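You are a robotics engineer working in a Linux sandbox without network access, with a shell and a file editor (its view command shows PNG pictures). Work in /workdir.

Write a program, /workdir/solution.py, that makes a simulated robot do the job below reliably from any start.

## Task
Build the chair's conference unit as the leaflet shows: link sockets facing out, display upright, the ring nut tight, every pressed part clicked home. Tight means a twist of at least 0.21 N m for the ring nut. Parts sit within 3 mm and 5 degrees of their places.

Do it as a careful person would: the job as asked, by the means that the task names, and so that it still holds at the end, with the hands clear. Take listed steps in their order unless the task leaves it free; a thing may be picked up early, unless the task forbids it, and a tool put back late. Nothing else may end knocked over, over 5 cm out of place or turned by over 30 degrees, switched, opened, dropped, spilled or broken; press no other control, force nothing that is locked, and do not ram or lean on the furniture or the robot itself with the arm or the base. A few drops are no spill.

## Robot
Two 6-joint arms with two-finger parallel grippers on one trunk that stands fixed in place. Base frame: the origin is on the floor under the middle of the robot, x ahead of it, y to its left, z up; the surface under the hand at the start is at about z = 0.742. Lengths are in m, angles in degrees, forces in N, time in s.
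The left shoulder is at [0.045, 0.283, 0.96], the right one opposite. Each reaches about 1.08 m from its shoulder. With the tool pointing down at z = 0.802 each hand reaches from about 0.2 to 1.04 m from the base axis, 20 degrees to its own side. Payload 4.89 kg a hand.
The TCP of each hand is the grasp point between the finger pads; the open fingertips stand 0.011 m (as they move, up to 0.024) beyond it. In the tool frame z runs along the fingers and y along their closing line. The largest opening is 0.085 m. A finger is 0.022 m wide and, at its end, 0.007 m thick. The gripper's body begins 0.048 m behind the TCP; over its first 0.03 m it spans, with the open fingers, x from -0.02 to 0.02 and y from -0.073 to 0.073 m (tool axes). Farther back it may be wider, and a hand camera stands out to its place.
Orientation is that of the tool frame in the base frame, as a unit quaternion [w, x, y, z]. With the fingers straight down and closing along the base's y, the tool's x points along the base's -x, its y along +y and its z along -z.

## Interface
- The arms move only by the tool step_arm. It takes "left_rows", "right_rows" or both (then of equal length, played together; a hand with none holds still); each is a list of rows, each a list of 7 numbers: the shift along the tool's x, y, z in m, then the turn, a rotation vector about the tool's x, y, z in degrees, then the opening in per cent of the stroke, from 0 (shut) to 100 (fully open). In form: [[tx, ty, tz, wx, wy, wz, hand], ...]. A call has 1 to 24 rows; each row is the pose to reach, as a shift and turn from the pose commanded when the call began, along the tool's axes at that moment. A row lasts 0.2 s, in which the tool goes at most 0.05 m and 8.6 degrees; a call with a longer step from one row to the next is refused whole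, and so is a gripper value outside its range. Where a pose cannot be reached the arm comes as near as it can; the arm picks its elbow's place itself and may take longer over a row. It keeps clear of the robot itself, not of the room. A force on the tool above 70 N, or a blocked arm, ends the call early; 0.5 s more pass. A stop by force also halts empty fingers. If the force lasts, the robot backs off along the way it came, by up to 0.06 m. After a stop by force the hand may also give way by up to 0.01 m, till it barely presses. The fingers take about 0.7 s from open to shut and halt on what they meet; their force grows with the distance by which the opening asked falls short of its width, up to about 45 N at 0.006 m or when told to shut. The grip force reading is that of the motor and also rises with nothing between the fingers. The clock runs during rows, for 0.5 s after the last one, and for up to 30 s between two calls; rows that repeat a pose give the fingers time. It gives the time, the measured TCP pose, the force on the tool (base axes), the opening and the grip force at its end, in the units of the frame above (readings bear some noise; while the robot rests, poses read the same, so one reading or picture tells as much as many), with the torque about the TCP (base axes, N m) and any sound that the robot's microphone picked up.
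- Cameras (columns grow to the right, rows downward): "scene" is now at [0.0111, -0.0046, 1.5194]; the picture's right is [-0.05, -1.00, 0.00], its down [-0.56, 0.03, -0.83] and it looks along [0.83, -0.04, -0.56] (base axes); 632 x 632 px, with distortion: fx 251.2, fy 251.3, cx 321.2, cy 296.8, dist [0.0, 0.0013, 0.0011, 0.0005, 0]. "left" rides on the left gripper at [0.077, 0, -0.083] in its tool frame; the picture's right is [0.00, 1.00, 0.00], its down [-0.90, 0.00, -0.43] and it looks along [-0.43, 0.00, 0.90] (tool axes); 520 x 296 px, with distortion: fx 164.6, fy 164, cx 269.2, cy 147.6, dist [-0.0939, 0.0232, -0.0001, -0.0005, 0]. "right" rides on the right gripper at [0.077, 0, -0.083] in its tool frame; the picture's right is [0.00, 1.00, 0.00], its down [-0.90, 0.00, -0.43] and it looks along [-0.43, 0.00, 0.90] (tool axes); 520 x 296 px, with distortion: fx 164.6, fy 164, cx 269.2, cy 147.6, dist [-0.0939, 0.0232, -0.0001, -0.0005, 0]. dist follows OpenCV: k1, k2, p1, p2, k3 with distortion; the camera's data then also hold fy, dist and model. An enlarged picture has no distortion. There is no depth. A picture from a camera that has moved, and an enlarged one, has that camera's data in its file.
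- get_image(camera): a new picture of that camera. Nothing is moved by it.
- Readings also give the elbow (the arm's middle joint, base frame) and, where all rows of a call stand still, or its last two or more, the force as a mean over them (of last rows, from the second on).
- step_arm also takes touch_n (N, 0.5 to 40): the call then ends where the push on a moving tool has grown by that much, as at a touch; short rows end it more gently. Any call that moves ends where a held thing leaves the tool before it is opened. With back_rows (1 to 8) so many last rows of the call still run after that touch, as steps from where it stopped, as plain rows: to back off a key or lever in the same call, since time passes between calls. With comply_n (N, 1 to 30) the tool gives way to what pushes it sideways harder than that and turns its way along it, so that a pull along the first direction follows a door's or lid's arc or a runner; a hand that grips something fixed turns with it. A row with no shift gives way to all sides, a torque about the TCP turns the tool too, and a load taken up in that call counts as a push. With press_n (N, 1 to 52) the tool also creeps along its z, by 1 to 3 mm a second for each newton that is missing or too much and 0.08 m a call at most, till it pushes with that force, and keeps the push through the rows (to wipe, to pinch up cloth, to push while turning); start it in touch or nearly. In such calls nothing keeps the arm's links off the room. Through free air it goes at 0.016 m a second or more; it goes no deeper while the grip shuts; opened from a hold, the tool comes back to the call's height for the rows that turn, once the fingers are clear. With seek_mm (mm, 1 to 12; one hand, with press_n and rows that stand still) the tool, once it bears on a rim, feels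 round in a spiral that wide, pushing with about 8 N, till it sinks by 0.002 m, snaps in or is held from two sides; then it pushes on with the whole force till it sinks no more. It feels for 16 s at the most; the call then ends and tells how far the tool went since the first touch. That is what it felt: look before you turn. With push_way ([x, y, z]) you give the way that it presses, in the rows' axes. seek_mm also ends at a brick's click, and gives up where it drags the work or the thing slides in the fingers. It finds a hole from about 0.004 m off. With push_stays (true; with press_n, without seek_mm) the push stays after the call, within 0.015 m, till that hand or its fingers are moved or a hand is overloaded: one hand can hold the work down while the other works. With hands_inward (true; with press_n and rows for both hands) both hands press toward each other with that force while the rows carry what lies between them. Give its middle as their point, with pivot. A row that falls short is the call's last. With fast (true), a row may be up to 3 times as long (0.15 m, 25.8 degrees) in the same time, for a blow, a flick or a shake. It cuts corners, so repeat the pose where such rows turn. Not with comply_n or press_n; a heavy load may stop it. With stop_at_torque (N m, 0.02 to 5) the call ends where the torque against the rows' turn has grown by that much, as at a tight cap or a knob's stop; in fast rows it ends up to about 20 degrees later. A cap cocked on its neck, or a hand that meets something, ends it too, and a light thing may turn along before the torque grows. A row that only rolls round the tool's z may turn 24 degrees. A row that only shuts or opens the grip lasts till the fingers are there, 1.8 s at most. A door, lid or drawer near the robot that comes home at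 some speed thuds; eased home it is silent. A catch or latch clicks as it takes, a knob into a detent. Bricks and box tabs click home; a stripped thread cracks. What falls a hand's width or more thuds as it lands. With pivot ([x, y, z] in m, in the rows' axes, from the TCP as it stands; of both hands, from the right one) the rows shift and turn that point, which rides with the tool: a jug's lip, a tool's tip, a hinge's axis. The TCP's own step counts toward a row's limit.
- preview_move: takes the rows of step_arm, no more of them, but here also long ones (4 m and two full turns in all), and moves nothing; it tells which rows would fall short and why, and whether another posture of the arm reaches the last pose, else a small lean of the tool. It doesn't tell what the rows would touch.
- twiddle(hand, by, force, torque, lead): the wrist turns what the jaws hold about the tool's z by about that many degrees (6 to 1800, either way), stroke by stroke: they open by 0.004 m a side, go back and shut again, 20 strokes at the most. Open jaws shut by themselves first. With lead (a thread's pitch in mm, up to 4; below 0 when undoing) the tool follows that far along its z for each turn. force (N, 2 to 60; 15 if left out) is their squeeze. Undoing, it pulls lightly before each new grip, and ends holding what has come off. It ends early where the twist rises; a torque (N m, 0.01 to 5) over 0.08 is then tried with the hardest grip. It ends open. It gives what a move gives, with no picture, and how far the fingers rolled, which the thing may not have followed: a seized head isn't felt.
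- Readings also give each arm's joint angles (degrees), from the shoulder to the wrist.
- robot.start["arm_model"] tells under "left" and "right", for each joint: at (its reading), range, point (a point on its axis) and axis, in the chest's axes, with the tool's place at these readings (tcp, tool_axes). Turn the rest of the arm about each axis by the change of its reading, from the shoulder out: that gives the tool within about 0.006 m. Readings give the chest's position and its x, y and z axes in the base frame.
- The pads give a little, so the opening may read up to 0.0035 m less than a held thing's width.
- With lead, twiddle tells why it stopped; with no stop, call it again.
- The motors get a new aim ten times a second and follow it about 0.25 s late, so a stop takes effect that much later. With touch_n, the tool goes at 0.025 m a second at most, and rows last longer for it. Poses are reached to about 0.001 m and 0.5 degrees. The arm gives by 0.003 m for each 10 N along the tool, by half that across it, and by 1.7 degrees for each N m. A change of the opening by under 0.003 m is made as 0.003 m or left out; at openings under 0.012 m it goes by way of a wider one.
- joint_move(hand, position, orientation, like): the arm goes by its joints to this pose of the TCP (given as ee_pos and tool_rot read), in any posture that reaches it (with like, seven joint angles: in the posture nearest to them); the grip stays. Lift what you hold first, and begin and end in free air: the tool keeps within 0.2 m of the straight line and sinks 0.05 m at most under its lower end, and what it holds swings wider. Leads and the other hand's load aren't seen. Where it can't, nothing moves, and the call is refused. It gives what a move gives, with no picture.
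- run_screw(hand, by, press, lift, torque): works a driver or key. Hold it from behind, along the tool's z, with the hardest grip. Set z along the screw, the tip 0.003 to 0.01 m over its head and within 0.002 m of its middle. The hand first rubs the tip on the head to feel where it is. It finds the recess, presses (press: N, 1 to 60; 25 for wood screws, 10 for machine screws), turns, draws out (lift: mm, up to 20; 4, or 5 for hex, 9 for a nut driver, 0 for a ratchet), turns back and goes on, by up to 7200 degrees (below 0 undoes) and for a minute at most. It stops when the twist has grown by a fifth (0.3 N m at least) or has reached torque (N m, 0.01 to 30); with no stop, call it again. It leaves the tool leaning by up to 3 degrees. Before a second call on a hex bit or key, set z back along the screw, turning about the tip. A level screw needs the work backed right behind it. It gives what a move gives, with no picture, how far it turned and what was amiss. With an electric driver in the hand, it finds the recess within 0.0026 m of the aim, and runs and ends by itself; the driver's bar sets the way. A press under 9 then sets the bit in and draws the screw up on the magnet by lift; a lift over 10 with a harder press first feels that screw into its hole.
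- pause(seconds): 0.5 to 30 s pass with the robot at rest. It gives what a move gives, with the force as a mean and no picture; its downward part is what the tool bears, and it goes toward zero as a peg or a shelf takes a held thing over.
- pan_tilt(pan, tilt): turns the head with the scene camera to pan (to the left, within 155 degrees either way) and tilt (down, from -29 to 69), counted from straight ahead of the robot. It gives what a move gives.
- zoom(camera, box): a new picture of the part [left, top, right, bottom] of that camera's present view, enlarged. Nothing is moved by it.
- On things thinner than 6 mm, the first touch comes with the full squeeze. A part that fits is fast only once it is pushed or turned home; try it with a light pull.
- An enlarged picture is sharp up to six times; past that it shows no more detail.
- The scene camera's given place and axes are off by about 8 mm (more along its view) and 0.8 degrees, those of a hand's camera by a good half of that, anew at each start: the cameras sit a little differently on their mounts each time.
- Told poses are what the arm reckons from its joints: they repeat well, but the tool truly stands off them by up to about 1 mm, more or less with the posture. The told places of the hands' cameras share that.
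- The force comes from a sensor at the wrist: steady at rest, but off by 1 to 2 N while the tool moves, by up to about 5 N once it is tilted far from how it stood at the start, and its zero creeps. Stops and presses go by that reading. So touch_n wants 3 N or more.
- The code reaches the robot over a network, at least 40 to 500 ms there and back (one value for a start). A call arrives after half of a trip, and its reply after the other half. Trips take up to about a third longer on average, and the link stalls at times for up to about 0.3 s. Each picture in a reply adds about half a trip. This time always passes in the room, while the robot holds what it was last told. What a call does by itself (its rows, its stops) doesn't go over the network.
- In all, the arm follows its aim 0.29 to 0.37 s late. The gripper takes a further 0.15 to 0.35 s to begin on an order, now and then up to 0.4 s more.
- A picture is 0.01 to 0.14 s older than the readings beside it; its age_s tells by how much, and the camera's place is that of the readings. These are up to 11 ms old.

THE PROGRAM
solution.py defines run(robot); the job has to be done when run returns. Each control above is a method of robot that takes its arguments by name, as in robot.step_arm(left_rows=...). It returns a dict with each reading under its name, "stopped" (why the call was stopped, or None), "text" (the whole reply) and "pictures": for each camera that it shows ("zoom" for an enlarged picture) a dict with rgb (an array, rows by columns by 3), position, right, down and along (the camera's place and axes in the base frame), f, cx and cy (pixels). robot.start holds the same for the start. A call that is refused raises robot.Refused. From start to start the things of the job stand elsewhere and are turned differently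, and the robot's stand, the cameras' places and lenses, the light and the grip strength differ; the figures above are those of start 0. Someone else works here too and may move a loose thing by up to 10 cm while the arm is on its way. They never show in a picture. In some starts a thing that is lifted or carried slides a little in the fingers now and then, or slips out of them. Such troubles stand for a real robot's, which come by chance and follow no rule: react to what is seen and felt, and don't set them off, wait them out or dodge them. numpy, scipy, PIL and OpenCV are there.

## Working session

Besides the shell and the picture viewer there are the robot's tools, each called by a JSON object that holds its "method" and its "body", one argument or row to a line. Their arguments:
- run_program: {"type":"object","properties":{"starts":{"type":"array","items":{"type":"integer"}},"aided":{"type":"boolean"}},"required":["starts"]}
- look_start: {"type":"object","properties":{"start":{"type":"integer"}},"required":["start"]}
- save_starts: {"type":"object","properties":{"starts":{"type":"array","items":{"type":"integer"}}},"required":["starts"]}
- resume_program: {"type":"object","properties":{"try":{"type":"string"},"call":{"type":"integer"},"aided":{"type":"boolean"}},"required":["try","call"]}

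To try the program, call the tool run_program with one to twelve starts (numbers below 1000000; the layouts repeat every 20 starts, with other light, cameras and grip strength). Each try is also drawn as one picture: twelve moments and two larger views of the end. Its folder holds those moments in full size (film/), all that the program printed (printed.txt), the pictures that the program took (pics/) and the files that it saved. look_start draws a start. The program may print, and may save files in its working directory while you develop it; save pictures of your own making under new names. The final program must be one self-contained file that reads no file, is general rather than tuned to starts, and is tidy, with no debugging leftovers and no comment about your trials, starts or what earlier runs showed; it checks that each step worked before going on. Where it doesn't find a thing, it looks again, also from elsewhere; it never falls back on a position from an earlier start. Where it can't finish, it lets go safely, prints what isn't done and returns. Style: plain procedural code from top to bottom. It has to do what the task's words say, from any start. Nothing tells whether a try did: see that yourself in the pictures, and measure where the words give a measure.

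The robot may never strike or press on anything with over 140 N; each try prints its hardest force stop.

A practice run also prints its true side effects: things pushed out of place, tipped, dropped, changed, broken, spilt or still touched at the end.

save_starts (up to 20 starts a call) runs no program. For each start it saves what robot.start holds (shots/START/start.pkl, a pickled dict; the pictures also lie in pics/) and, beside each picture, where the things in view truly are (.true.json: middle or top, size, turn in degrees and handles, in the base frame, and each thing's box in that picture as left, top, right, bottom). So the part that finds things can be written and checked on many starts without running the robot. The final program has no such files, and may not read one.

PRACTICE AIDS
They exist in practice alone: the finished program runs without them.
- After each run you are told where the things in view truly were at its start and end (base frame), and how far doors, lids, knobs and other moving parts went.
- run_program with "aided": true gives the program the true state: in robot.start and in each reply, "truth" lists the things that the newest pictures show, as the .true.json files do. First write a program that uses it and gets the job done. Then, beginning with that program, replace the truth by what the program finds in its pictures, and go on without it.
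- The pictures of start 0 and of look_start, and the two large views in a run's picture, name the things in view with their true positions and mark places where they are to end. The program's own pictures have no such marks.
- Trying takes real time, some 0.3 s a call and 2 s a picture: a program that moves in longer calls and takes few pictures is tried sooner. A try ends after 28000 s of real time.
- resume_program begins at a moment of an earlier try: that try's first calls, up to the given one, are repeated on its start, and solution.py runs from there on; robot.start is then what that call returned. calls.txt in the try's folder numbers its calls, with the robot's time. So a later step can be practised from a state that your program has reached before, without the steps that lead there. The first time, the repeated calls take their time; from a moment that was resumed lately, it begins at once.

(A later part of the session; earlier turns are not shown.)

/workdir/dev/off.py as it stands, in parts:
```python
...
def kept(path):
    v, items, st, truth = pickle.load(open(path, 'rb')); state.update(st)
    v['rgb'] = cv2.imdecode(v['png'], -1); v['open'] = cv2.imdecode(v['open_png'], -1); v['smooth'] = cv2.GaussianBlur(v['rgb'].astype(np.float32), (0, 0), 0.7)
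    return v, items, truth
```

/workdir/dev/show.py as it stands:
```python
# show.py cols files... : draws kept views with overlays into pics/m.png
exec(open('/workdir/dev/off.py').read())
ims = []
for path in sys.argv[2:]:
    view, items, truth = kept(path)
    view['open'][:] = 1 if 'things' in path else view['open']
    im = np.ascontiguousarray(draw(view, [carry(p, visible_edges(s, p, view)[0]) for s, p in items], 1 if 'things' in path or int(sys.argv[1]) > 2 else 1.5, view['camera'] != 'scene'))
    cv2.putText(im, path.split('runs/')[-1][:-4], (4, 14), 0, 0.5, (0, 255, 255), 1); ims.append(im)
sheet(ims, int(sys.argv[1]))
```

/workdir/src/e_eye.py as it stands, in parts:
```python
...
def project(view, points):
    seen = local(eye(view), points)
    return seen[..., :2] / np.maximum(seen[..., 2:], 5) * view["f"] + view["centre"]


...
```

{"method": "run_program", "body": {
  "starts": [41,42,47,52],
  "aided": true
}}

```text
start 41: the program ran to its end; ended at 379 s after 220 calls; force stops 0; side effects: none; picture: runs/014_start41/film.png
truly, at the start (base frame, m): unit shell middle [0.866, 0.076, 0.768], turned -102.0 degrees; steel ballast middle [0.983, -0.109, 0.753], turned -74.0 degrees; main board middle [0.819, 0.266, 0.751], turned -105.0 degrees; link socket block middle [0.983, -0.183, 0.752], turned -119.0 degrees; link socket block middle [0.935, -0.251, 0.752], turned -97.0 degrees; loudspeaker driver middle [0.91, -0.354, 0.757], turned -125.0 degrees; top cover middle [1.037, 0.32, 0.753], turned -95.0 degrees; display module middle [0.793, 0.395, 0.749], turned -100.0 degrees; ring nut middle [0.891, -0.082, 0.747], turned -65.0 degrees; speaker grille middle [0.86, -0.153, 0.749], turned -87.0 degrees; green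 vote key middle [0.793, -0.064, 0.748], turned -114.0 degrees; yellow vote key middle [0.875, -0.225, 0.748], turned -100.0 degrees; orange vote key middle [0.804, -0.141, 0.748], turned -72.0 degrees; blue priority key middle [0.736, -0.202, 0.748], turned -65.0 degrees; red talk key middle [0.651, -0.217, 0.748], turned -99.0 degrees; volume knob middle [0.881, -0.28, 0.75], turned -61.0 degrees
truly, at the end (base frame, m): unit shell middle [0.867, 0.078, 0.768], turned -102.0 degrees; main board middle [0.858, 0.039, 0.764], turned -102.0 degrees; link socket block middle [0.935, 0.07, 0.758], turned -104.0 degrees; loudspeaker driver middle [0.911, 0.128, 0.763], turned -91.0 degrees; top cover middle [0.889, 0.073, 0.793], turned -98.0 degrees; display module middle [0.879, 0.034, 0.774], turned -102.0 degrees; ring nut middle [0.891, -0.082, 0.747], turned -65.0 degrees; speaker grille middle [0.86, -0.153, 0.749], turned -87.0 degrees; green vote key middle [0.793, -0.064, 0.748], turned -114.0 degrees; yellow vote key middle [0.875, -0.225, 0.748], turned -100.0 degrees; orange vote key middle [0.804, -0.141, 0.748], turned -72.0 degrees; blue priority key middle [0.736, -0.202, 0.748], turned -65.0 degrees; red talk key middle [0.651, -0.217, 0.748], turned -99.0 degrees; volume knob middle [0.881, -0.28, 0.75], turned -61.0 degrees; short gooseneck middle [0.706, 0.061, 0.751], turned 97.0 degrees; foam windshield middle [0.774, -0.378, 0.763], turned -116.0 degrees
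SLIP cover [897.6  87.2 822.2]
Trouble: the left arm was stopped: stopped in row 4 (left hand): the held thing left the tool; the commanded 
missing ['cover']
Trouble: the cover was not found
missing ['cover']
Trouble: the cover was not found
missing ['cover']
Trouble: the cover was not found
missing ['cover']
Trouble: the cover was not found
missing ['cover']
Trouble: the cover was not found
Stopped, because the cover was not found. Not done: cover, grille, nut, knob, red key, blue key, orange key, yellow key, green key, gooseneck, foam.
t=328 calls=220 cpu=60

start 42: the program ran to its end; ended at 758 s after 469 calls; force stops 0; side effects: none; picture: runs/014_start42/film.png
truly, at the start (base frame, m): unit shell middle [0.833, 0.138, 0.768], turned -101.0 degrees; steel ballast middle [0.925, -0.029, 0.753], turned -57.0 degrees; main board middle [0.698, 0.334, 0.751], turned -91.0 degrees; link socket block middle [0.828, -0.107, 0.752], turned -109.0 degrees; link socket block middle [0.9, -0.2, 0.752], turned -98.0 degrees; loudspeaker driver middle [1.01, -0.265, 0.757], turned -128.0 degrees; top cover middle [0.883, 0.419, 0.753], turned -85.0 degrees; display module middle [0.693, 0.472, 0.749], turned -115.0 degrees; ring nut middle [0.831, -0.01, 0.747], turned -86.0 degrees; speaker grille middle [0.714, -0.104, 0.749], turned -108.0 degrees; green vote key middle [0.724, -0.019, 0.748], turned -125.0 degrees; yellow vote key middle [0.648, -0.125, 0.748], turned -93.0 degrees; orange vote key middle [0.789, -0.039, 0.748], turned -111.0 degrees; blue priority key middle [0.798, -0.223, 0.748], turned -99.0 degrees; red talk key middle [0.696, -0.179, 0.748], turned -78.0 degrees; volume knob middle [0.887, -0.095, 0.75], turned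 -86.0 degrees
truly, at the end (base frame, m): unit shell middle [0.833, 0.138, 0.768], turned -101.0 degrees; main board middle [0.826, 0.099, 0.764], turned -101.0 degrees; link socket block middle [0.901, 0.132, 0.758], turned -102.0 degrees; link socket block middle [0.895, 0.094, 0.758], turned -101.0 degrees; loudspeaker driver middle [0.877, 0.189, 0.763], turned -93.0 degrees; top cover middle [0.85, 0.135, 0.782], turned -101.0 degrees; display module middle [0.847, 0.095, 0.774], turned -101.0 degrees; ring nut middle [0.879, 0.054, 0.789], turned -42.0 degrees; speaker grille middle [0.877, 0.189, 0.787], turned -88.0 degrees; green vote key middle [0.825, 0.221, 0.79], turned -45.0 degrees; yellow vote key middle [0.82, 0.194, 0.79], turned -14.0 degrees; orange vote key middle [0.814, 0.166, 0.79], turned -91.0 degrees; blue priority key middle [0.807, 0.129, 0.79], turned -101.0 degrees; red talk key middle [0.798, 0.08, 0.79], turned -101.0 degrees; volume knob middle [0.897, 0.134, 0.792], turned -67.0 degrees; short gooseneck middle [0.879, 0.054, 0.914], turned 169.0 degrees
The conference unit is built.
t=758 calls=469 cpu=29

start 47: the program ran to its end; ended at 135 s after 80 calls; force stops 0; side effects: none; picture: runs/014_start47/film.png
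truly, at the start (base frame, m): unit shell middle [0.825, 0.383, 0.768], turned -82.0 degrees; steel ballast middle [0.931, 0.219, 0.753], turned -44.0 degrees; main board middle [0.627, 0.536, 0.751], turned -49.0 degrees; link socket block middle [0.988, 0.168, 0.752], turned -68.0 degrees; link socket block middle [0.897, 0.112, 0.752], turned -110.0 degrees; loudspeaker driver middle [0.957, -0.007, 0.757], turned -78.0 degrees; top cover middle [0.777, 0.629, 0.753], turned -73.0 degrees; display module middle [0.529, 0.654, 0.749], turned -99.0 degrees; ring nut middle [0.858, 0.205, 0.747], turned -63.0 degrees; speaker grille middle [0.827, 0.131, 0.749], turned -74.0 degrees; green vote key middle [0.8, 0.197, 0.748], turned -46.0 degrees; yellow vote key middle [0.739, 0.099, 0.748], turned -65.0 degrees; orange vote key middle [0.727, 0.18, 0.748], turned -88.0 degrees; blue priority key middle [0.803, -0.007, 0.748], turned -79.0 degrees; red talk key middle [0.763, -0.016, 0.748], turned -74.0 degrees; volume knob middle [0.833, 0.038, 0.75], turned -54.0 degrees
truly, at the end (base frame, m): unit shell middle [0.825, 0.383, 0.768], turned -82.0 degrees; steel ballast middle [0.931, 0.219, 0.753], turned -44.0 degrees; main board middle [0.627, 0.536, 0.751], turned -49.0 degrees; link socket block middle [0.988, 0.168, 0.752], turned -68.0 degrees; link socket block middle [0.897, 0.112, 0.752], turned -110.0 degrees; loudspeaker driver middle [0.85, 0.445, 0.763], turned -26.0 degrees; top cover middle [0.777, 0.629, 0.753], turned -73.0 degrees; display module middle [0.529, 0.654, 0.749], turned -99.0 degrees; ring nut middle [0.858, 0.205, 0.747], turned -63.0 degrees; speaker grille middle [0.827, 0.131, 0.749], turned -74.0 degrees; green vote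 key middle [0.8, 0.197, 0.748], turned -46.0 degrees; yellow vote key middle [0.739, 0.099, 0.748], turned -65.0 degrees; orange vote key middle [0.727, 0.18, 0.748], turned -88.0 degrees; blue priority key middle [0.803, -0.007, 0.748], turned -79.0 degrees; red talk key middle [0.763, -0.016, 0.748], turned -74.0 degrees; volume knob middle [0.833, 0.038, 0.75], turned -54.0 degrees
missing ['ballast']
Trouble: the ballast was not found
missing ['ballast']
Trouble: the ballast was not found
missing ['ballast']
Trouble: the ballast was not found
missing ['ballast']
Trouble: the ballast was not found
missing ['ballast']
Trouble: the ballast was not found
missing ['ballast']
Trouble: the ballast was not found
Stopped, because the ballast was not found. Not done: ballast, socket 1, socket 2, board, display, cover, grille, nut, knob, red key, blue key, orange key, yellow key, green key, gooseneck, foam.
t=117 calls=80 cpu=23

start 52: the program ran to its end; ended at 228 s after 100 calls; force stops 0; side effects: none; picture: runs/014_start52/film.png
truly, at the start (base frame, m): unit shell middle [0.905, 0.116, 0.768], turned -107.0 degrees; steel ballast middle [0.982, -0.088, 0.753], turned -126.0 degrees; main board middle [0.742, 0.257, 0.751], turned -88.0 degrees; link socket block middle [1.003, -0.158, 0.752], turned -94.0 degrees; link socket block middle [0.94, -0.229, 0.752], turned -116.0 degrees; loudspeaker driver middle [0.927, -0.288, 0.757], turned -113.0 degrees; top cover middle [0.961, 0.393, 0.753], turned -84.0 degrees; display module middle [0.758, 0.452, 0.749], turned -73.0 degrees; ring nut middle [0.917, -0.055, 0.747], turned -102.0 degrees; speaker grille middle [0.875, -0.157, 0.749], turned -89.0 degrees; green vote key middle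 [0.857, -0.091, 0.748], turned -106.0 degrees; yellow vote key middle [0.768, -0.098, 0.748], turned -105.0 degrees; orange vote key middle [0.842, -0.056, 0.748], turned -97.0 degrees; blue priority key middle [0.798, -0.273, 0.748], turned -83.0 degrees; red talk key middle [0.751, -0.285, 0.748], turned -84.0 degrees; volume knob middle [0.823, -0.229, 0.75], turned -78.0 degrees
truly, at the end (base frame, m): unit shell middle [0.905, 0.116, 0.768], turned -107.0 degrees; steel ballast middle [0.982, -0.088, 0.753], turned -126.0 degrees; main board middle [0.742, 0.257, 0.751], turned -88.0 degrees; link socket block middle [1.003, -0.158, 0.752], turned -94.0 degrees; link socket block middle [0.94, -0.229, 0.752], turned -116.0 degrees; loudspeaker driver middle [0.689, -0.061, 0.757], turned -43.0 degrees; top cover middle [0.961, 0.393, 0.753], turned -84.0 degrees; display module middle [0.758, 0.452, 0.749], turned -73.0 degrees; ring nut middle [0.917, -0.055, 0.747], turned -102.0 degrees; speaker grille middle [0.875, -0.157, 0.749], turned -89.0 degrees; green vote key middle [0.857, -0.091, 0.748], turned -106.0 degrees; yellow vote key middle [0.768, -0.098, 0.748], turned -105.0 degrees; orange vote key middle [0.842, -0.056, 0.748], turned -97.0 degrees; blue priority key middle [0.798, -0.273, 0.748], turned -83.0 degrees; red talk key middle [0.751, -0.285, 0.748], turned -84.0 degrees; volume knob middle [0.823, -0.229, 0.75], turned -78.0 degrees
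Trouble: the driver is not where it was seen
Trouble: the driver is not rightly in the fingers
Trouble: the driver is not where it was seen
Trouble: the driver is not where it was seen
Trouble: the driver is not where it was seen
Trouble: the driver is not where it was seen
Stopped, because the driver is not where it was seen. Not done: driver, ballast, socket 1, socket 2, board, display, cover, grille, nut, knob, red key, blue key, orange key, yellow key, green key, gooseneck, foam.
t=228 calls=100 cpu=23
```

```bash
cd /workdir; grep -v "  push" runs/014_start42/log.txt | cut -c1-220
```

```text
   9   17.2 cal [ 10.07 -27.76 -10.     0.26  -0.19   0.82] 0.90
  11   21.8 cal [-4.19  2.19 -0.02  0.02  0.16  0.03] 0.89
  13   26.3 cal [-0.01  1.68  2.35  0.19  0.01  0.06] 0.89
  15   30.9 cal [-1.2  -4.74  0.02 -0.07 -0.55 -0.04] 0.91
  17   35.4 cal [-0.08 -1.61  0.68  0.2  -0.04  0.05] 0.89
  17   35.4 CAL left [ 3.22  1.18 -4.74  0.23 -0.   -0.09] 0.25 [849.9  134.77 742.97] -100.77
  21   47.1 cal [-5.17 -3.09 -4.66  0.1   0.16 -0.26] 0.85
  23   51.7 cal [ 8.01 -2.95  0.02 -0.33 -0.47 -0.03] 0.86
  25   56.2 cal [-1.31 -0.28  1.23 -0.36  0.15  0.13] 0.84
  27   60.8 cal [ 0.88  7.35  1.32  0.05  0.46 -0.03] 0.87
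  29   65.3 cal [ 1.37 -0.73  0.49 -0.44 -0.1  -0.05] 0.99
  29   65.3 CAL right [-5.57 -0.57 -2.65 -0.07 -0.09 -0.43] 0.28 [849.57 135.04 741.11] -100.72
  29   65.3 THINGS missing [] {'shell': (849, 135, -100), 'cover': (882, 417, -85), 'leaflet': (1071, 28, -78), 'board': (697, 332, -91), 'gooseneck': (657, 4, 5), 'display': (693, 470, -115), 'driver': (1009, -264, -89)
  29   65.3 TAKE driver right 0 30
  31   73.5 seen [ 0.2   1.16  0.    0.    0.   -0.  ] 0.78 T[-0.1 -0.8 -0. ] top -0.2 yaw 0
  34   79.5 shut 45.60 47.90 [-0.37 -0.06 -0.51  0.08 -0.13 -0.14]
  37   84.9 in hand [ 0.6  -0.99 -0.04 -0.94 -0.34  0.  ] 0.69 | slid [ 0.69 -0.11 -0.4  -0.78 -0.49  0.  ] 0.67 T[ 0.6 -0.5  0.3] top -0.1 yaw 0
  38   84.9 unit [ 0.18  0.26 -0.21 -0.01  0.02  0.14] 0.82
  45   94.5 peck 0 0.96 
  49   99.1 unit [ 0.14 -0.07 -0.28 -0.01  0.01  0.1 ] 0.76
  50   99.1 SEATED driver [-0.02  0.05  2.   -0.11 -0.05  0.  ] 0.74 T[-0.2 -0.   1.4] top 1.1 yaw 0
  50   99.1 TAKE ballast right 0 25
  53  103.6 seen [ 1.07  0.68 -0.   -0.    0.   -0.39] 0.59 T[-0.   0.6 -0. ] top -0.0 yaw 0
  56  109.5 shut 48.00 47.40 [-0.42 -0.08 -0.4   0.05 -0.04 -0.04]
  59  114.1 in hand [ 0.42  0.29 -0.02 -0.18  0.03  0.05] 0.78 | slid [ 0.29  0.87 -0.32 -0.09  0.07  0.06] 0.84 T[0.4 0.7 0.2] top 0.1 yaw 0
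  60  114.1 unit [-0.33 -0.19  0.74 -0.    0.02 -0.28] 0.79
  65  121.5 peck 0 4.91 
  71  128.5 peck 0.8+0.0j 0.21 
  75  133.0 unit [ 0.02  0.32  0.04  0.    0.03 -0.03] 0.77
  76  133.0 SEATED ballast [ 0.78 -0.5   0.15 -0.    0.34  0.26] 0.54 T[ 1.2 -0.1  0.6] top 0.5 yaw -0
  76  133.0 TAKE socket 1 left 0 10
  82  148.1 seen [-0.13  2.54  0.   -0.    0.    0.45] 0.80 T[ 0.7 -2.5 -0. ] top 0.7 yaw -1
  85  153.8 shut 22.00 47.20 [0.07 0.46 0.83 0.07 0.35 0.04]
  88  158.2 in hand [-0.79 -0.56  0.01  0.87 -0.08  0.02] 0.74 | slid [-0.73 -0.96  0.48  1.51 -0.48 -0.27] 0.88 T[-0.5 -2.  -0.5] top 1.1 yaw -0
  89  158.2 unit [-0.1  -0.27  1.16  0.   -0.01 -0.1 ] 0.79
  95  166.9 peck 0 0.15 
  99  171.6 unit [ 0.16  0.14 -0.25  0.01 -0.   -0.01] 0.75
 100  171.6 SEATED socket 1 [ 0.09 -0.03 -0.36 -0.48  0.01  0.41] 0.92 T[ 0.2 -0.9 -0.3] top 0.4 yaw -0
 100  171.6 TAKE socket 2 right 0 25
 104  183.5 seen [ 0.33  0.98 -0.   -0.    0.   -0.09] 0.93 T[-0.4 -0.2 -0. ] top 0.7 yaw -0
 107  188.8 shut 22.00 47.30 [-0.29  0.14 -0.   -0.28  0.25 -0.11]
 110  193.6 in hand [ 0.08 -0.32  0.   -0.16  0.01  0.07] 0.92 | slid [ 0.09 -0.4   0.03 -0.19 -0.01  0.06] 0.91 T[-0.3 -0.8  0.2] top 0.8 yaw -0
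 111  193.6 unit [-0.06 -0.32 -1.13 -0.    0.01  0.18] 0.79
 118  203.2 peck 0 0.93 
 122  207.9 unit [0.05 0.02 0.01 0.01 0.01 0.  ] 0.77
 123  207.9 SEATED socket 2 [ 0.21 -0.46  1.29  0.62 -0.46 -0.24] 0.86 T[-0.  -0.6  0.9] top 1.5 yaw -0
 123  207.9 TAKE board left 0 0
 128  220.5 seen [-0.67  0.96  0.    0.    0.    0.12] 0.94 T[-0.4 -0.6 -0. ] top 0.7 yaw 0
 131  226.3 shut 28.10 47.80 [ 0.12  0.06 -0.18  0.11 -0.23  0.14]
 134  230.7 in hand [-0.23 -0.29  0.05  0.24  0.14  0.02] 0.84 | slid [-0.22 -0.4   0.29  0.23  0.11 -0.  ] 0.87 T[-0.6 -0.5  0.1] top 0.6 yaw -0
 135  230.7 unit [-0.46  0.33  1.47  0.   -0.01  0.09] 0.73
 141  239.2 peck 0 -0.23 
 145  244.4 unit [ 0.37  0.09  0.27 -0.02 -0.01 -0.25] 0.72
 146  244.4 SEATED board [-0.19  0.66 -0.13 -0.15 -0.09  0.19] 0.93 T[-0.2  0.3 -0.8] top -0.2 yaw -0
 146  244.4 TAKE display left 0 0
 148  249.0 seen [-1.58  0.8   0.    0.    0.    0.18] 0.66 T[ 0.2 -1.7 -0. ] top -0.1 yaw -0
 151  255.2 shut 76.00 47.00 [-0.37  0.56 -0.46 -0.09  0.14  0.02]
 154  260.4 in hand [-0.7  -0.66  0.02  1.04 -0.04  0.05] 0.88 | slid [-0.58 -1.06  0.53  0.84  0.03  0.08] 0.90 T[-0.4 -0.9 -0.5] top -0.6 yaw 0
 155  260.4 unit [-0.07  0.02  0.14  0.02 -0.    0.19] 0.82
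 160  267.6 peck 0 4.25 
 164  272.1 ! heard: snap None
 168  277.0 unit [-0.22 -0.17 -0.27 -0.02  0.01 -0.07] 0.70
 169  277.0 SEATED display [-0.21  0.68  0.12  0.34 -0.15  0.06] 0.94 T[ 0.1  0.8 -0.7] top -0.8 yaw -0
 169  277.0 TAKE cover left 0 0
 172  282.0 seen [-0.95  1.34  0.    0.   -0.    0.11] 0.85 T[-0.3 -0.6 -5. ] top 1.5 yaw 0
 175  288.8 shut 36.90 46.20 [-0.09 -0.32 -0.17 -0.    0.11  0.09]
 178  293.6 in hand [ 0.5  -0.76  0.06 -0.51 -0.43  0.8 ] 0.76 | slid [ 0.54 -0.77  1.24  0.15 -0.04  0.89] 0.89 T[ 0.5 -1.1 -4.9] top 1.4 yaw 1
 179  293.6 unit [ 0.23  0.55  0.28 -0.01 -0.01 -0.25] 0.81
 186  303.3 peck 0 -0.40 
 190  307.9 unit [-0.01  0.22  0.1   0.   -0.02 -0.02] 0.43
 191  307.9 SEATED cover [-0.03 -0.35 -0.03 -0.07  0.01  0.23] 0.93 T[ 0.  -0.5 -6.1] top 0.3 yaw 0
 191  307.9 TAKE grille left 0 0
 193  313.9 seen [-0.44  1.48  0.    0.    0.   -0.  ] 0.70 T[ 0.8 -0.9 -0. ] top -0.3 yaw 0
 196  320.0 shut 54.80 47.90 [ 0.11  0.11 -0.29 -0.14 -0.08 -0.09]
 199  324.9 in hand [-0.25 -0.4   0.05  0.94 -0.2   0.  ] 0.82 | slid [-0.36 -1.3   1.1   0.   -0.18  0.  ] 0.96 T[-0.2 -1.1 -0.5] top 0.1 yaw 0
 200  324.9 unit [-0.12 -0.67  0.04  0.01  0.01  0.26] 0.85
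 205  332.1 peck 0 1.56 
 207  334.3 ! heard: snap None
 211  339.1 unit [ 0.15  0.41  0.07 -0.01  0.   -0.05] 0.81
 212  339.1 SEATED grille [ 0.04 -0.05  0.7   0.33 -0.15  0.  ] 0.97 T[-0.1  0.1 -0.3] top -0.7 yaw 0
 212  339.1 TAKE nut left 0 5
 214  343.9 seen [-1.5  1.5  0.   0.  -0.   0. ] 0.76 T[ 0.6 -1.  -0. ] top -0.0 yaw 0
 217  349.5 shut 30.00 48.30 [ 0.02  0.06 -0.33 -0.09  0.   -0.2 ]
 220  354.5 in hand [-0.42  0.25  0.01  0.47 -0.32 -0.  ] 0.70 | slid [-0.7  -1.01  1.71  0.93  1.29  0.  ] 0.71 T[-0.  -0.6  0.2] top 0.1 yaw 0
 221  354.5 unit [-0.27 -0.04 -0.48 -0.   -0.02 -0.05] 0.93
 228  364.0 peck 0 5.40 
 232  368.7 unit [ 0.29  0.25 -0.06  0.02 -0.01  0.08] 0.89
 233  368.7 SEATED nut [-0.41 -0.6   5.35  0.91 -0.43 -0.  ] 0.78 T[ 0.1 -0.8  3.3] top 3.3 yaw 0
 233  368.7 NUT left 60 -60 5.00
 235  371.6 unit [ 0.16 -0.33 -0.07  0.02 -0.04  0.03] 0.87
 240  382.2 stroke 120 0.00 [-0.7 -0.3  2.6] 29.60 17.50 [(0.788, -154.0)]
 246  394.8 stroke 240 0.01 [ 0.3 -0.9  2.3] 29.60 16.90 [(0.787, 86.0)]
 252  407.6 stroke 360 0.00 [ 0.1 -0.5  2.7] 29.60 17.60 [(0.787, -34.0)]
 258  420.2 stroke 480 0.03 [ 0.2 -0.9  2.7] 29.60 17.20 [(0.786, -155.0)]
 264  432.9 stroke 600 -0.00 [ 1.  -0.8  2.7] 29.10 16.70 [(0.786, 83.0)]
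 270  445.5 stroke 720 0.01 [ 1. -1.  2.] 29.10 16.30 [(0.785, -38.0)]
 276  458.5 stroke 840 0.02 [ 0.9 -0.7  3. ] 29.10 17.00 [(0.785, -159.0)]
 282  471.4 stroke 960 0.03 [ 0.7 -0.6  2.7] 29.10 17.40 [(0.784, 80.0)]
 287  484.4 !  stopped in row 17 (left hand): the torque grew by the amount asked; the commanded pose is now the measured one
 288  484.4 stroke 1080 -0.10 [ 0.2 -0.3  0.3] 29.10 18.20 [(0.784, -38.0)]
 295  495.7 firm [0.   0.31 0.34] [(0.784, -42.0)]
 298  500.5 TAKE knob left 0 20
 300  504.5 seen [-0.81  2.4   0.    0.    0.   -0.  ] 0.52 T[ 0.2 -1.4 -0. ] top -0.0 yaw 0
 303  510.1 shut 19.60 47.60 [-0.24  0.58  0.17 -0.1   0.12 -0.1 ]
 306  514.5 in hand [-0.72  0.18  0.01  0.44  0.05  0.  ] 0.69 | slid [-0.81 -0.68  0.78  0.87  0.35  0.  ] 0.84 T[-1.  -1.6 -0.3] top -0.4 yaw 0
 307  514.5 unit [-0.08  0.04  0.01 -0.02  0.   -0.11] 0.92
 313  522.8 ! heard: snap None
 313  522.8 peck 0 -0.11 
 317  527.2 unit [ 0.   -0.03 -0.24  0.    0.02  0.04] 0.89
 318  527.2 SEATED knob [-0.12 -0.37  0.89  0.69 -0.02  0.  ] 0.72 T[ 0.   0.2 -0.9] top -0.9 yaw 0
 318  527.2 TAKE red key left 0 0
 320  531.5 seen [0.86 1.04 0.   0.   0.   0.01] 0.81 T[ 0.1 -1.2 -0. ] top -0.0 yaw -0
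 323  537.9 shut 44.00 47.90 [-0.2  -0.35 -0.25  0.01 -0.11 -0.08]
 326  542.4 in hand [ 0.53  0.31  0.01  0.22  0.02 -0.07] 0.88 | slid [ 0.29 -0.35  0.97  0.23  0.16 -0.02] 0.89 T[ 0.1 -1.   0.3] top 0.1 yaw -0
 327  542.4 unit [ 0.11  0.08  0.83  0.02 -0.04  0.04] 0.89
 332  549.5 ! heard: snap None
 332  549.5 peck 0 -1.86 
 336  554.2 unit [ 0.01  0.07  0.1   0.01 -0.02 -0.09] 0.85
 337  554.2 SEATED red key [-0.07  0.18 -0.52  0.23 -0.14  0.03] 0.78 T[-0.3  0.1 -1.9] top -1.9 yaw -0
 337  554.2 TAKE blue key right 0 15
 340  564.9 seen [ 0.67  0.75 -0.   -0.   -0.   -0.03] 0.87 T[-0.1 -0.3 -0. ] top -0.0 yaw -0
 343  570.4 shut 24.00 47.80 [ 0.65  0.37 -0.68 -0.09  0.03 -0.08]
 346  575.4 in hand [-0.12 -0.34  0.    0.1   0.04  0.04] 0.91 | slid [-0.18  0.14 -0.33  0.36 -0.03  0.07] 0.87 T[-0.2 -0.6 -0.1] top -0.2 yaw -0
 347  575.4 unit [ 0.24 -0.16 -1.44  0.02  0.06 -0.17] 0.83
 352  582.6 ! heard: snap None
 352  582.6 peck 0 -0.17 
 356  587.0 unit [-0.27 -0.14 -0.04 -0.    0.03  0.08] 0.84
 357  587.0 SEATED blue key [ 0.09 -0.29  0.29 -0.04 -0.06 -0.18] 0.92 T[-0.1 -0.  -0.4] top -0.4 yaw -0
 357  587.0 TAKE orange key right 0 20
 359  590.8 seen [0.24 0.7  0.   0.   0.   0.  ] 0.94 T[ 0.2  0.1 -0. ] top -0.0 yaw 0
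 362  596.2 shut 16.80 47.80 [ 0.2   0.42 -0.11 -0.18 -0.01 -0.14]
 365  600.8 in hand [-0.01 -0.83 -0.02  0.22 -0.2  -0.  ] 0.89 | slid [-0.02 -0.52 -0.21  0.37 -0.33  0.  ] 0.98 T[-0.5 -0.5  0.1] top 0.0 yaw 0
 366  600.8 unit [-0.07  0.58 -0.8  -0.    0.02  0.1 ] 0.88
 371  608.0 ! heard: snap None
 371  608.0 peck 0 0.90 
 375  612.7 unit [ 0.3   0.09 -0.1  -0.01  0.01 -0.01] 0.85
 376  612.7 SEATED orange key [ 0.18 -0.38  1.11  0.13  0.21  0.  ] 0.93 T[-0.1 -0.8  0.5] top 1.5 yaw 0
 376  612.7 TAKE yellow key left 0 0
 381  626.9 seen [ 0.33  1.63  0.    0.    0.   -0.  ] 0.78 T[-0.2 -1.8 -0. ] top -0.0 yaw 0
 384  632.5 shut 16.40 47.90 [-0.8   0.16 -0.23 -0.08  0.14 -0.2 ]
 387  637.8 in hand [-0.45 -0.44  0.    0.    0.13  0.  ] 0.65 | slid [-0.52 -1.5   1.9   0.58  0.28 -0.  ] 0.82 T[-0.8 -1.5  0. ] top 0.9 yaw 0
 388  637.8 unit [ 0.16 -0.18  1.49  0.03  0.02 -0.06] 0.87
 393  645.1 ! heard: snap None
 393  645.1 peck 0 0.61 
 397  649.8 unit [-0.19  0.57 -0.08  0.02  0.02 -0.01] 0.85
 398  649.8 SEATED yellow key [ 0.05 -0.47  1.07  0.24 -0.04 -0.  ] 1.00 T[-0.7 -0.7 -1. ] top -1.0 yaw 0
 398  649.8 TAKE green key left 0 0
 400  654.5 seen [-0.19  1.75  0.    0.   -0.    0.  ] 0.87 T[ 0.3 -0.9 -0. ] top -0.0 yaw 0
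 403  659.9 shut 16.80 47.60 [-0.17  0.03 -0.23  0.17  0.19  0.02]
 406  665.1 in hand [ 0.09 -0.78  0.01  0.36  0.12 -0.  ] 0.80 | slid [-0.01 -1.39  0.96  0.56  0.25 -0.  ] 0.80 T[ 0.1 -1.6  0.2] top 0.1 yaw 0
 407  665.1 unit [ 0.02 -0.46 -0.05  0.05  0.01  0.08] 0.86
 412  672.4 ! heard: snap None
 412  672.4 peck 0 -0.30 
 416  677.0 unit [-0.08  0.07 -0.09  0.03  0.02 -0.06] 0.83
 417  677.0 SEATED green key [ 0.07 -0.49  1.31  0.17 -0.12  0.  ] 0.99 T[-0.1 -0.4 -0.8] top 0.1 yaw 0
 417  677.0 TAKE gooseneck left 0 40
 419  681.4 seen [ 0.48  0.01 -1.05  0.    0.12  0.01] 0.91 T-
 422  687.7 shut 20.40 47.70 [ 0.41  0.07 -0.23  0.24 -0.13 -0.06]
 425  694.6 in hand [ 0.08  1.    0.02 -0.19 -0.07  0.  ] 0.78 | slid [ 0.11 -0.88  1.01  0.52 -0.48 -0.  ] 0.91 T-
 426  694.6 unit [-0.26 -0.35 -0.03  0.04  0.    0.04] 0.90
 434  705.2 peck 0 1.78 
 437  708.4 ! heard: snap None
 441  713.3 unit [-0.03  0.01  0.36  0.06 -0.04 -0.01] 0.86
 442  713.3 SEATED gooseneck [-0.42 -0.2   0.14  0.09 -0.12  0.  ] 0.62 T-
 442  713.3 TAKE foam left 0 20
 445  721.1 seen [-0.11  1.99  0.   -0.   -0.   -0.  ] 0.95 T-
 448  726.5 shut 23.20 3.10 [-0.12  0.47 -0.72 -0.05  0.06 -0.09]
 451  733.5 in hand [ 0.57  0.11  0.   -0.05 -0.35  0.  ] 0.71 | slid [ 0.72 -0.07  0.07 -0.59 -1.42 -0.  ] 0.67 T-
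 452  733.5 unit [ 0.29  1.61 -0.63  0.01 -0.    0.03] 0.86
 453  733.5 head [-0.96  0.11  0.01 -0.    0.   -0.  ] 0.71
 463  747.1 ! heard: snap None
 463  747.1 peck 0 -0.61 
 467  751.8 unit [ 0.06  0.03  0.22  0.02 -0.    0.03] 0.89
 468  751.8 SEATED foam [-0.91  0.12  0.73  0.57 -0.28 -0.  ] 1.00 T-
```

```bash
cd /workdir && grep -v "  push" runs/014_start41/log.txt | cut -c1-250 | sed -n 12,90p; echo; grep -v "  push" runs/014_start52/log.txt | cut -c1-200 | sed -n 12,50p; grep THINGS runs/014_start47/log.txt | head -1
```

```text
  29   68.0 CAL right [ 8.24 -1.53 -3.39  0.05  0.3   0.31] 0.25 [882.91  72.67 742.1 ] -102.37
  29   68.0 THINGS missing [] {'shell': (882, 72, -102), 'cover': (1036, 320, -94), 'leaflet': (1092, -77, -92), 'board': (818, 266, -104), 'gooseneck': (724, -68, 7), 'display': (791, 394, -99), 'driver': (914, -354, -90), 'grille': (861, -153, -89)
  29   68.0 TAKE driver right 0 25
  31   75.1 seen [-1.97 -2.5   0.    0.    0.   -0.  ] 0.68 T[ 1.  -1.5 -0.1] top -0.3 yaw 0
  34   81.5 shut 45.20 49.30 [-0.5   0.12 -0.42  0.09  0.04 -0.14]
  37   87.3 in hand [-0.55  0.16  0.02 -0.41  0.39 -0.  ] 0.64 | slid [-0.33 -0.83  0.49 -0.67  0.11  0.  ] 0.67 T[ 0.3 -1.3 -0.7] top -0.1 yaw 0
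  38   87.3 unit [-0.36  0.01 -0.39  0.01  0.02  0.02] 0.82
  45   98.1 peck 0 0.76 
  49  103.1 unit [ 0.26 -0.05 -0.21 -0.    0.02  0.08] 0.72
  50  103.1 SEATED driver [ 0.54 -0.3   2.1   0.05  0.11 -0.  ] 0.69 T[1.  0.4 0.5] top 0.2 yaw 0
  50  103.1 TAKE ballast right 0 25
  53  108.0 seen [-0.92 -0.49 -0.   -0.    0.   -0.66] 0.86 T[ 0.4 -0.8 -0.1] top -0.1 yaw -0
  56  114.5 shut 48.00 49.40 [-0.02  0.01 -0.36  0.04  0.03 -0.17]
  59  119.4 in hand [-0.17 -0.47 -0.01 -0.09 -0.07 -0.12] 0.85 | slid [-0.21 -0.27 -0.11 -0.05 -0.07 -0.06] 0.79 T[-0.3 -1.  -0. ] top -0.1 yaw 0
  60  119.4 unit [ 0.03  0.45  0.6   0.02 -0.   -0.17] 0.74
  67  130.1 peck 0 -0.27 
  71  134.9 unit [-0.13 -0.36  0.23  0.04  0.03  0.08] 0.77
  72  134.9 SEATED ballast [ 0.6  -0.46 -0.15  0.27 -0.07  0.22] 0.63 T[ 1.9 -0.6 -0.3] top -0.4 yaw 0
  72  134.9 TAKE socket 1 right 0 30
  75  140.6 seen [-0.69 -1.8   0.   -0.    0.   -0.69] 0.84 T[ 0.4 -2.1 -0.1] top 0.6 yaw -0
  78  146.4 shut 22.00 49.40 [ 0.23 -0.45 -0.42  0.1  -0.2  -0.13]
  81  151.3 in hand [ 0.33  0.54  0.02  1.27 -0.14 -0.05] 0.85 | slid [ 0.34 -1.63  1.01  0.19  0.52  0.44] 0.74 T[ 0.3 -1.7 -0.5] top 1.0 yaw 0
  82  151.3 unit [ 0.16 -0.33 -0.57  0.01  0.02 -0.09] 0.75
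  89  162.0 peck 0 0.14 
  93  166.8 unit [ 0.34 -0.   -0.11  0.01  0.02  0.04] 0.72
  94  166.8 SEATED socket 1 [-0.43 -0.68  1.04  0.91 -0.12  0.05] 0.91 T[ 0.2 -0.6  0.3] top 0.9 yaw 0
  94  166.8 TAKE socket 2 right 0 25
  97  171.7 seen [ 0.65 -1.08  0.   -0.   -0.   -0.17] 0.81 T[ 0.6 -1.8 -0.1] top 0.6 yaw 0
 100  177.6 shut 22.00 49.60 [ 0.14 -0.3   0.13 -0.14 -0.    0.19]
 103  182.0 in hand [ 0.39  0.83  0.02  1.2   0.17 -0.1 ] 0.86 | slid [ 0.14 -0.8   0.89 -0.06  0.82  0.38] 0.85 T[ 0.4 -1.3  0. ] top 0.6 yaw -0
 104  182.0 unit [-0.32  0.09  0.32  0.02  0.02  0.14] 0.74
 111  192.6 peck 0 -0.16 
 115  197.6 unit [ 0.04  0.07 -0.07  0.02  0.02  0.02] 0.73
 116  197.6 SEATED socket 2 [-0.61 -0.11  0.29  0.99 -0.25 -0.24] 0.82 T[-0.5 -0.9  0.1] top 0.7 yaw 0
 116  197.6 TAKE board left 0 10
 121  211.2 seen [-0.54  1.9   0.   -0.    0.   -0.28] 0.91 T[ 0.7 -1.  -0.1] top 0.6 yaw 0
 124  217.6 shut 28.00 49.70 [-0.24  0.64 -0.29  0.15 -0.21  0.19]
 127  222.2 in hand [-1.08 -0.5  -0.01  0.12  0.08  0.18] 0.85 | slid [-1.08 -0.47 -0.07  0.15  0.11  0.19] 0.85 T[-0.7 -0.9 -0. ] top 0.4 yaw 0
 128  222.2 unit [-0.14  0.38  0.37 -0.03 -0.    0.05] 0.72
 135  232.8 peck 0 0.09 
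 139  237.9 unit [ 0.1  -0.3   0.15 -0.05 -0.   -0.18] 0.70
 140  237.9 SEATED board [ 0.08  0.5  -0.01 -0.35 -0.19  0.16] 0.91 T[ 0.2  0.4 -0.2] top 0.3 yaw 0
 140  237.9 TAKE display left 0 10
 142  242.5 seen [-1.15  2.62  0.    0.    0.   -0.28] 0.94 T[ 0.1 -0.9 -0.1] top -0.2 yaw -0
 145  249.4 shut 76.00 49.40 [ 0.01  0.22 -0.78 -0.05  0.1  -0.02]
 148  254.8 in hand [-0.43  0.18  0.01  0.18 -0.02  0.17] 0.77 | slid [-0.54 -0.14  0.3   0.04 -0.01  0.23] 0.83 T[-0.  -0.7 -0.2] top -0.3 yaw 0
 149  254.8 unit [ 0.16  0.45 -0.12 -0.    0.    0.16] 0.79
 155  264.0 peck 0 4.13 
 158  267.6 ! heard: snap None
 162  272.9 unit [-0.28 -0.25 -0.18 -0.03  0.02 -0.03] 0.69
 163  272.9 SEATED display [-0.04  0.25  0.11  0.39 -0.14 -0.03] 0.90 T[-0.1 -0.5  0.1] top -0.1 yaw 0
 163  272.9 TAKE cover left 0 20
 166  278.4 seen [ 0.58  0.97  0.   -0.   -0.   -0.31] 0.96 T[-0.2 -0.8 -5.1] top 1.4 yaw -0
 169  285.8 shut 36.00 45.10 [-0.63 -0.38 -0.82 -0.34  0.07  0.25]
 172  290.8 in hand [ 2.17 -0.47  0.   -1.09  0.01  1.99] 0.42 | slid [ 2.9  -5.42 -1.07 -2.23 -0.5   2.29] 0.45 T[ 0.1 -1.6 -4.9] top 1.6 yaw 6
 173  290.8 unit [ 0.15  0.06  0.25 -0.04 -0.01 -0.1 ] 0.56
 178  298.9 peck 0 7.03 
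 181  302.8 peck 0.8+0.0j 6.83 
 185  308.1 peck -0.8+0.0j 6.53 
 189  314.1 peck 0.4+0.7j 6.33 
 190  316.6 !  stopped in row 4 (left hand): the held thing left the tool; the commanded pose is now the measured one
 190  316.6 SLIP [897.6  87.2 822.2] stopped in row 4 (left hand): the held thing left the tool; the commanded pose is now the measured one 0.00
 190  316.6 TROUBLE the left arm was stopped: stopped in row 4 (left hand): the held thing left the tool; the commanded pose is now the measured one
 191  316.6 TRUTH [('shell', [0.867, 0.078, 0.768], [0.742, 0.795], -102.0), ('ballast', [0.856, 0.132, 0.759], [0.748, 0.77], -102.0), ('board', [0.858, 0.039, 0.764], [0.755, 0.773], -102.0), ('socket', [0.926, 0.033, 0.758], [0.748, 0.769], -102.0
 199  327.7 again: unit [-2.4  -0.77 -0.01  0.   -0.    0.67] 0.47
 199  327.7 THINGS missing ['cover'] {'shell': (882, 75, -101), 'leaflet': (1092, -77, -92), 'gooseneck': (724, -68, 7), 'grille': (861, -153, -89), 'foam': (776, -379, -89), 'red key': (651, -217, -99), 'blue key': (737, -202, -64), 'orange key': (8
 199  327.7 TROUBLE the cover was not found
 200  327.7 TRUTH [('shell', [0.867, 0.078, 0.768], [0.742, 0.795], -102.0), ('ballast', [0.856, 0.132, 0.759], [0.748, 0.77], -102.0), ('board', [0.858, 0.039, 0.764], [0.755, 0.773], -102.0), ('socket', [0.926, 0.033, 0.758], [0.748, 0.769], -102.0
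 204  327.7 again: unit [-0. -0.  0.  0. -0.  0.] 0.48
 204  327.7 THINGS missing ['cover'] {'shell': (882, 75, -101), 'leaflet': (1092, -77, -92), 'gooseneck': (724, -68, 7), 'grille': (861, -153, -89), 'foam': (776, -379, -89), 'red key': (651, -217, -99), 'blue key': (737, -202, -64), 'orange key': (8
 204  327.7 TROUBLE the cover was not found
 205  327.7 TRUTH [('shell', [0.867, 0.078, 0.768], [0.742, 0.795], -102.0), ('ballast', [0.856, 0.132, 0.759], [0.748, 0.77], -102.0), ('board', [0.858, 0.039, 0.764], [0.755, 0.773], -102.0), ('socket', [0.926, 0.033, 0.758], [0.748, 0.769], -102.0
 209  327.7 again: unit [-0.01  0.06  0.    0.   -0.   -0.02] 0.47
 209  327.7 THINGS missing ['cover'] {'shell': (882, 75, -101), 'leaflet': (1092, -77, -92), 'gooseneck': (724, -68, 7), 'grille': (861, -153, -89), 'foam': (776, -379, -89), 'red key': (651, -217, -99), 'blue key': (737, -202, -64), 'orange key': (8
 209  327.7 TROUBLE the cover was not found
 210  327.7 TRUTH [('shell', [0.867, 0.078, 0.768], [0.742, 0.795], -102.0), ('ballast', [0.856, 0.132, 0.759], [0.748, 0.77], -102.0), ('board', [0.858, 0.039, 0.764], [0.755, 0.773], -102.0), ('socket', [0.926, 0.033, 0.758], [0.748, 0.769], -102.0
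 214  327.7 again: unit [ 0.01 -0.03  0.    0.   -0.   -0.01] 0.48
 214  327.7 THINGS missing ['cover'] {'shell': (882, 75, -101), 'leaflet': (1092, -77, -92), 'gooseneck': (724, -68, 7), 'grille': (861, -153, -89), 'foam': (776, -379, -89), 'red key': (651, -217, -99), 'blue key': (737, -202, -64), 'orange key': (8
 214  327.7 TROUBLE the cover was not found

  29   73.6 CAL right [ 3.78  1.83  2.28 -0.07  0.01  0.09] 0.69 [921.76 110.76 740.39] -107.06
  29   73.6 THINGS missing [] {'shell': (921, 110, -107), 'cover': (964, 392, -84), 'leaflet': (1155, 78, -78), 'board': (742, 256, -88), 'gooseneck': (742, -66, 14), 'display': (760, 452, -73), 'driv
  29   73.6 TAKE driver right 0 0
  31   81.0 seen [-0.66  3.02  0.    0.   -0.   -0.  ] 0.49 T[-0.9 -0.4  0.7] top 0.5 yaw 0
  31   81.0 TROUBLE the driver is not where it was seen
  32   81.0 TRUTH [('shell', [0.905, 0.116, 0.768], [0.742, 0.795], -107.0), ('ballast', [0.982, -0.088, 0.753], [0.742, 0.764], -126.0), ('board', [0.742, 0.257, 0.751], [0.742, 0.76], -88.0), ('sock
  37   87.2 again: unit [-0.01  0.    0.    0.    0.   -0.09] 0.87
  37   87.2 THINGS missing [] {'shell': (921, 110, -107), 'leaflet': (1155, 78, -78), 'cover': (964, 392, -84), 'board': (742, 256, -88), 'gooseneck': (742, -66, 14), 'display': (760, 452, -73), 'driv
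  37   87.2 TAKE driver right 0 0
  39   97.2 seen [-0.81  2.68  0.    0.   -0.   -0.  ] 0.56 T[-0.8 -0.   0.7] top 0.5 yaw 0
  42  104.3 shut 0.00 40.60 [-0.27  0.15 -0.06 -0.   -0.23  0.23]
  42  104.3 TROUBLE the driver is not rightly in the fingers
  43  104.3 TRUTH [('shell', [0.905, 0.116, 0.768], [0.742, 0.795], -107.0), ('ballast', [0.982, -0.088, 0.753], [0.742, 0.764], -126.0), ('board', [0.742, 0.257, 0.751], [0.742, 0.76], -88.0), ('sock
  52  117.2 again: unit [-0.  0.  0.  0.  0. -0.] 0.87
  52  117.2 THINGS missing [] {'shell': (921, 110, -107), 'leaflet': (1155, 78, -78), 'cover': (964, 392, -84), 'board': (742, 256, -88), 'gooseneck': (742, -66, 14), 'display': (760, 452, -73), 'driv
  52  117.2 TAKE driver right 0 10
  54  127.2 seen [-1.    3.91  0.    0.   -0.   -0.  ] 0.56 T[-0.6 -0.8  0.7] top 0.5 yaw 0
  57  134.7 shut 44.90 50.50 [ 0.02 -0.25 -0.39  0.23  0.13 -0.02]
  70  157.8 TAKE driver left 0 15
  74  170.0 seen [ 0.92  1.07  0.    0.   -0.   -0.  ] 0.49 T[ 0.5 -1.4  0.7] top 0.5 yaw 0
  74  170.0 TROUBLE the driver is not where it was seen
  75  170.0 TRUTH [('shell', [0.905, 0.116, 0.768], [0.742, 0.795], -107.0), ('ballast', [0.982, -0.088, 0.753], [0.742, 0.764], -126.0), ('board', [0.742, 0.257, 0.751], [0.742, 0.76], -88.0), ('sock
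  80  176.7 again: unit [-0.01  0.    0.    0.    0.   -0.  ] 0.87
  80  176.7 THINGS missing [] {'shell': (921, 110, -107), 'leaflet': (1155, 78, -78), 'cover': (964, 392, -84), 'board': (742, 256, -88), 'gooseneck': (742, -66, 14), 'display': (760, 452, -73), 'driv
  80  176.7 TAKE driver left 0 15
  82  187.2 seen [-0.7   2.37  0.    0.   -0.    0.  ] 0.43 T[ 0.4 -1.5  0.7] top 0.5 yaw 0
  82  187.2 TROUBLE the driver is not where it was seen
  83  187.2 TRUTH [('shell', [0.905, 0.116, 0.768], [0.742, 0.795], -107.0), ('ballast', [0.982, -0.088, 0.753], [0.742, 0.764], -126.0), ('board', [0.742, 0.257, 0.751], [0.742, 0.76], -88.0), ('sock
  88  193.9 again: unit [ 0.01 -0.    0.    0.    0.    0.  ] 0.88
  88  193.9 THINGS missing [] {'shell': (921, 110, -107), 'leaflet': (1155, 78, -78), 'cover': (964, 392, -84), 'board': (742, 256, -88), 'gooseneck': (742, -66, 14), 'display': (760, 452, -73), 'driv
  88  193.9 TAKE driver left 0 15
  90  204.4 seen [-0.49  2.31  0.    0.   -0.   -0.  ] 0.48 T[ 0.2 -1.4  0.7] top 0.5 yaw 0
  90  204.4 TROUBLE the driver is not where it was seen
  91  204.4 TRUTH [('shell', [0.905, 0.116, 0.768], [0.742, 0.795], -107.0), ('ballast', [0.982, -0.088, 0.753], [0.742, 0.764], -126.0), ('board', [0.742, 0.257, 0.751], [0.742, 0.76], -88.0), ('sock
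  96  211.0 again: unit [ 0.   -0.01  0.    0.    0.    0.01] 0.87
  96  211.0 THINGS missing [] {'shell': (921, 110, -107), 'leaflet': (1155, 78, -78), 'cover': (964, 392, -84), 'board': (742, 256, -88), 'gooseneck': (742, -66, 14), 'display': (760, 452, -73), 'driv
  96  211.0 TAKE driver left 0 15
  98  221.4 seen [-0.47  2.57  0.    0.   -0.    0.  ] 0.45 T[ 0.2 -1.7  0.7] top 0.5 yaw 0
  98  221.4 TROUBLE the driver is not where it was seen
  29   67.3 THINGS missing ['ballast'] {'shell': (841, 385, -82), 'cover': (777, 629, -73), 'leaflet': (1053, 284, -65), 'board': (628, 536, -49), 'gooseneck': (666, 189, 20), 'display': (530, 655, -98), 'driver': (956, -5, -90), 'grille': (826, 132, -89), 'foam': (958, 99, -89), 'red key': (764, -14, -73), 'blue key': (803, -5, -82), 'orange key': (728, 180, -89), 'yellow key': (740, 99, -90), 'green key': (800, 198, -89), 'socket 1': (983, 168, -68), 'socket 2': (893, 113, -108), 'knob': (832, 39, -90), 'nut': (856, 205, -90)} [('shell', np.float64(0.8), 0.69), ('shell', np.float64(0.54), 0.4), ('shell', np.float64(0.51), 0.27), ('shell', np.float64(0.49), 0.18), ('shell', np.float64(0.48), 0.37), ('shell', np.float64(0.44), 0.24), ('cover', np.float64(1.0), 0.97), ('leaflet', np.float64(0.9), 0.58), ('leaflet', np.float64(0.62), 0.64), ('leaflet', np.float64(0.37), 0.42), ('leaflet', np.float64(0.33), 0.51), ('leaflet', np.float64(0.31), 0.49), ('leaflet', np.float64(0.3), 0.24), ('board', np.float64(1.0), 0.97), ('gooseneck', np.float64(1.0), 0.87), ('display', np.float64(0.78), 0.86), ('driver', np.float64(1.0), 0.83), ('driver', np.float64(0.75), 0.46), ('grille', np.float64(1.0), 0.81), ('foam', np.float64(1.0), 1.0), ('red key', np.float64(1.0), 0.8), ('blue key', np.float64(1.0), 0.85), ('orange key', np.float64(1.0), 0.91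), ('yellow key', np.float64(1.0), 0.88), ('green key', np.float64(1.0), 0.87), ('socket 1', np.float64(1.0), 0.87), ('socket 1', np.float64(1.0), 0.94), ('socket 2', np.float64(1.0), 0.87), ('ballast', np.float64(1.0), 0.25), ('ballast', np.float64(1.0), 0.25), ('ballast', np.float64(1.0), 0.35), ('ballast', np.float64(1.0), 0.32), ('ballast', np.float64(1.0), 0.34), ('ballast', np.float64(1.0), 0.37), ('knob', np.float64(1.0), 0.85), ('knob', np.float64(1.0), 0.35), ('knob', np.float64(1.0), 0.2), ('knob', np.float64(1.0), 0.24), ('knob', np.float64(1.0), 0.19), ('knob', np.float64(1.0), 0.23), ('nut', np.float64(1.0), 0.92)]
```

```bash
cd /workdir && python3 dev/show.py 2 runs/014_start52/v_0031_take* runs/014_start52/v_0074_take* runs/014_start42/v_0031_take* runs/014_start42/v_0037_hand* runs/014_start41/v_0172_hand* runs/014_start41/v_0191_tr* && python3 - <<'EOF'
exec(open('/workdir/dev/off.py').read())
v,items,t=kept(glob.glob('/workdir/runs/014_start47/v_0029_things.pkl')[0])
print(v['rgb'].shape)
c=project(v,np.array([931,219,753.])).astype(int)
cv2.imwrite('/workdir/pics/m1.png',cv2.resize(v['rgb'][c[1]-90:c[1]+110,c[0]-200:c[0]+200,::-1],None,fx=3,fy=3,interpolation=cv2.INTER_CUBIC))
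EOF
```

```text
(632, 2442, 3)
```

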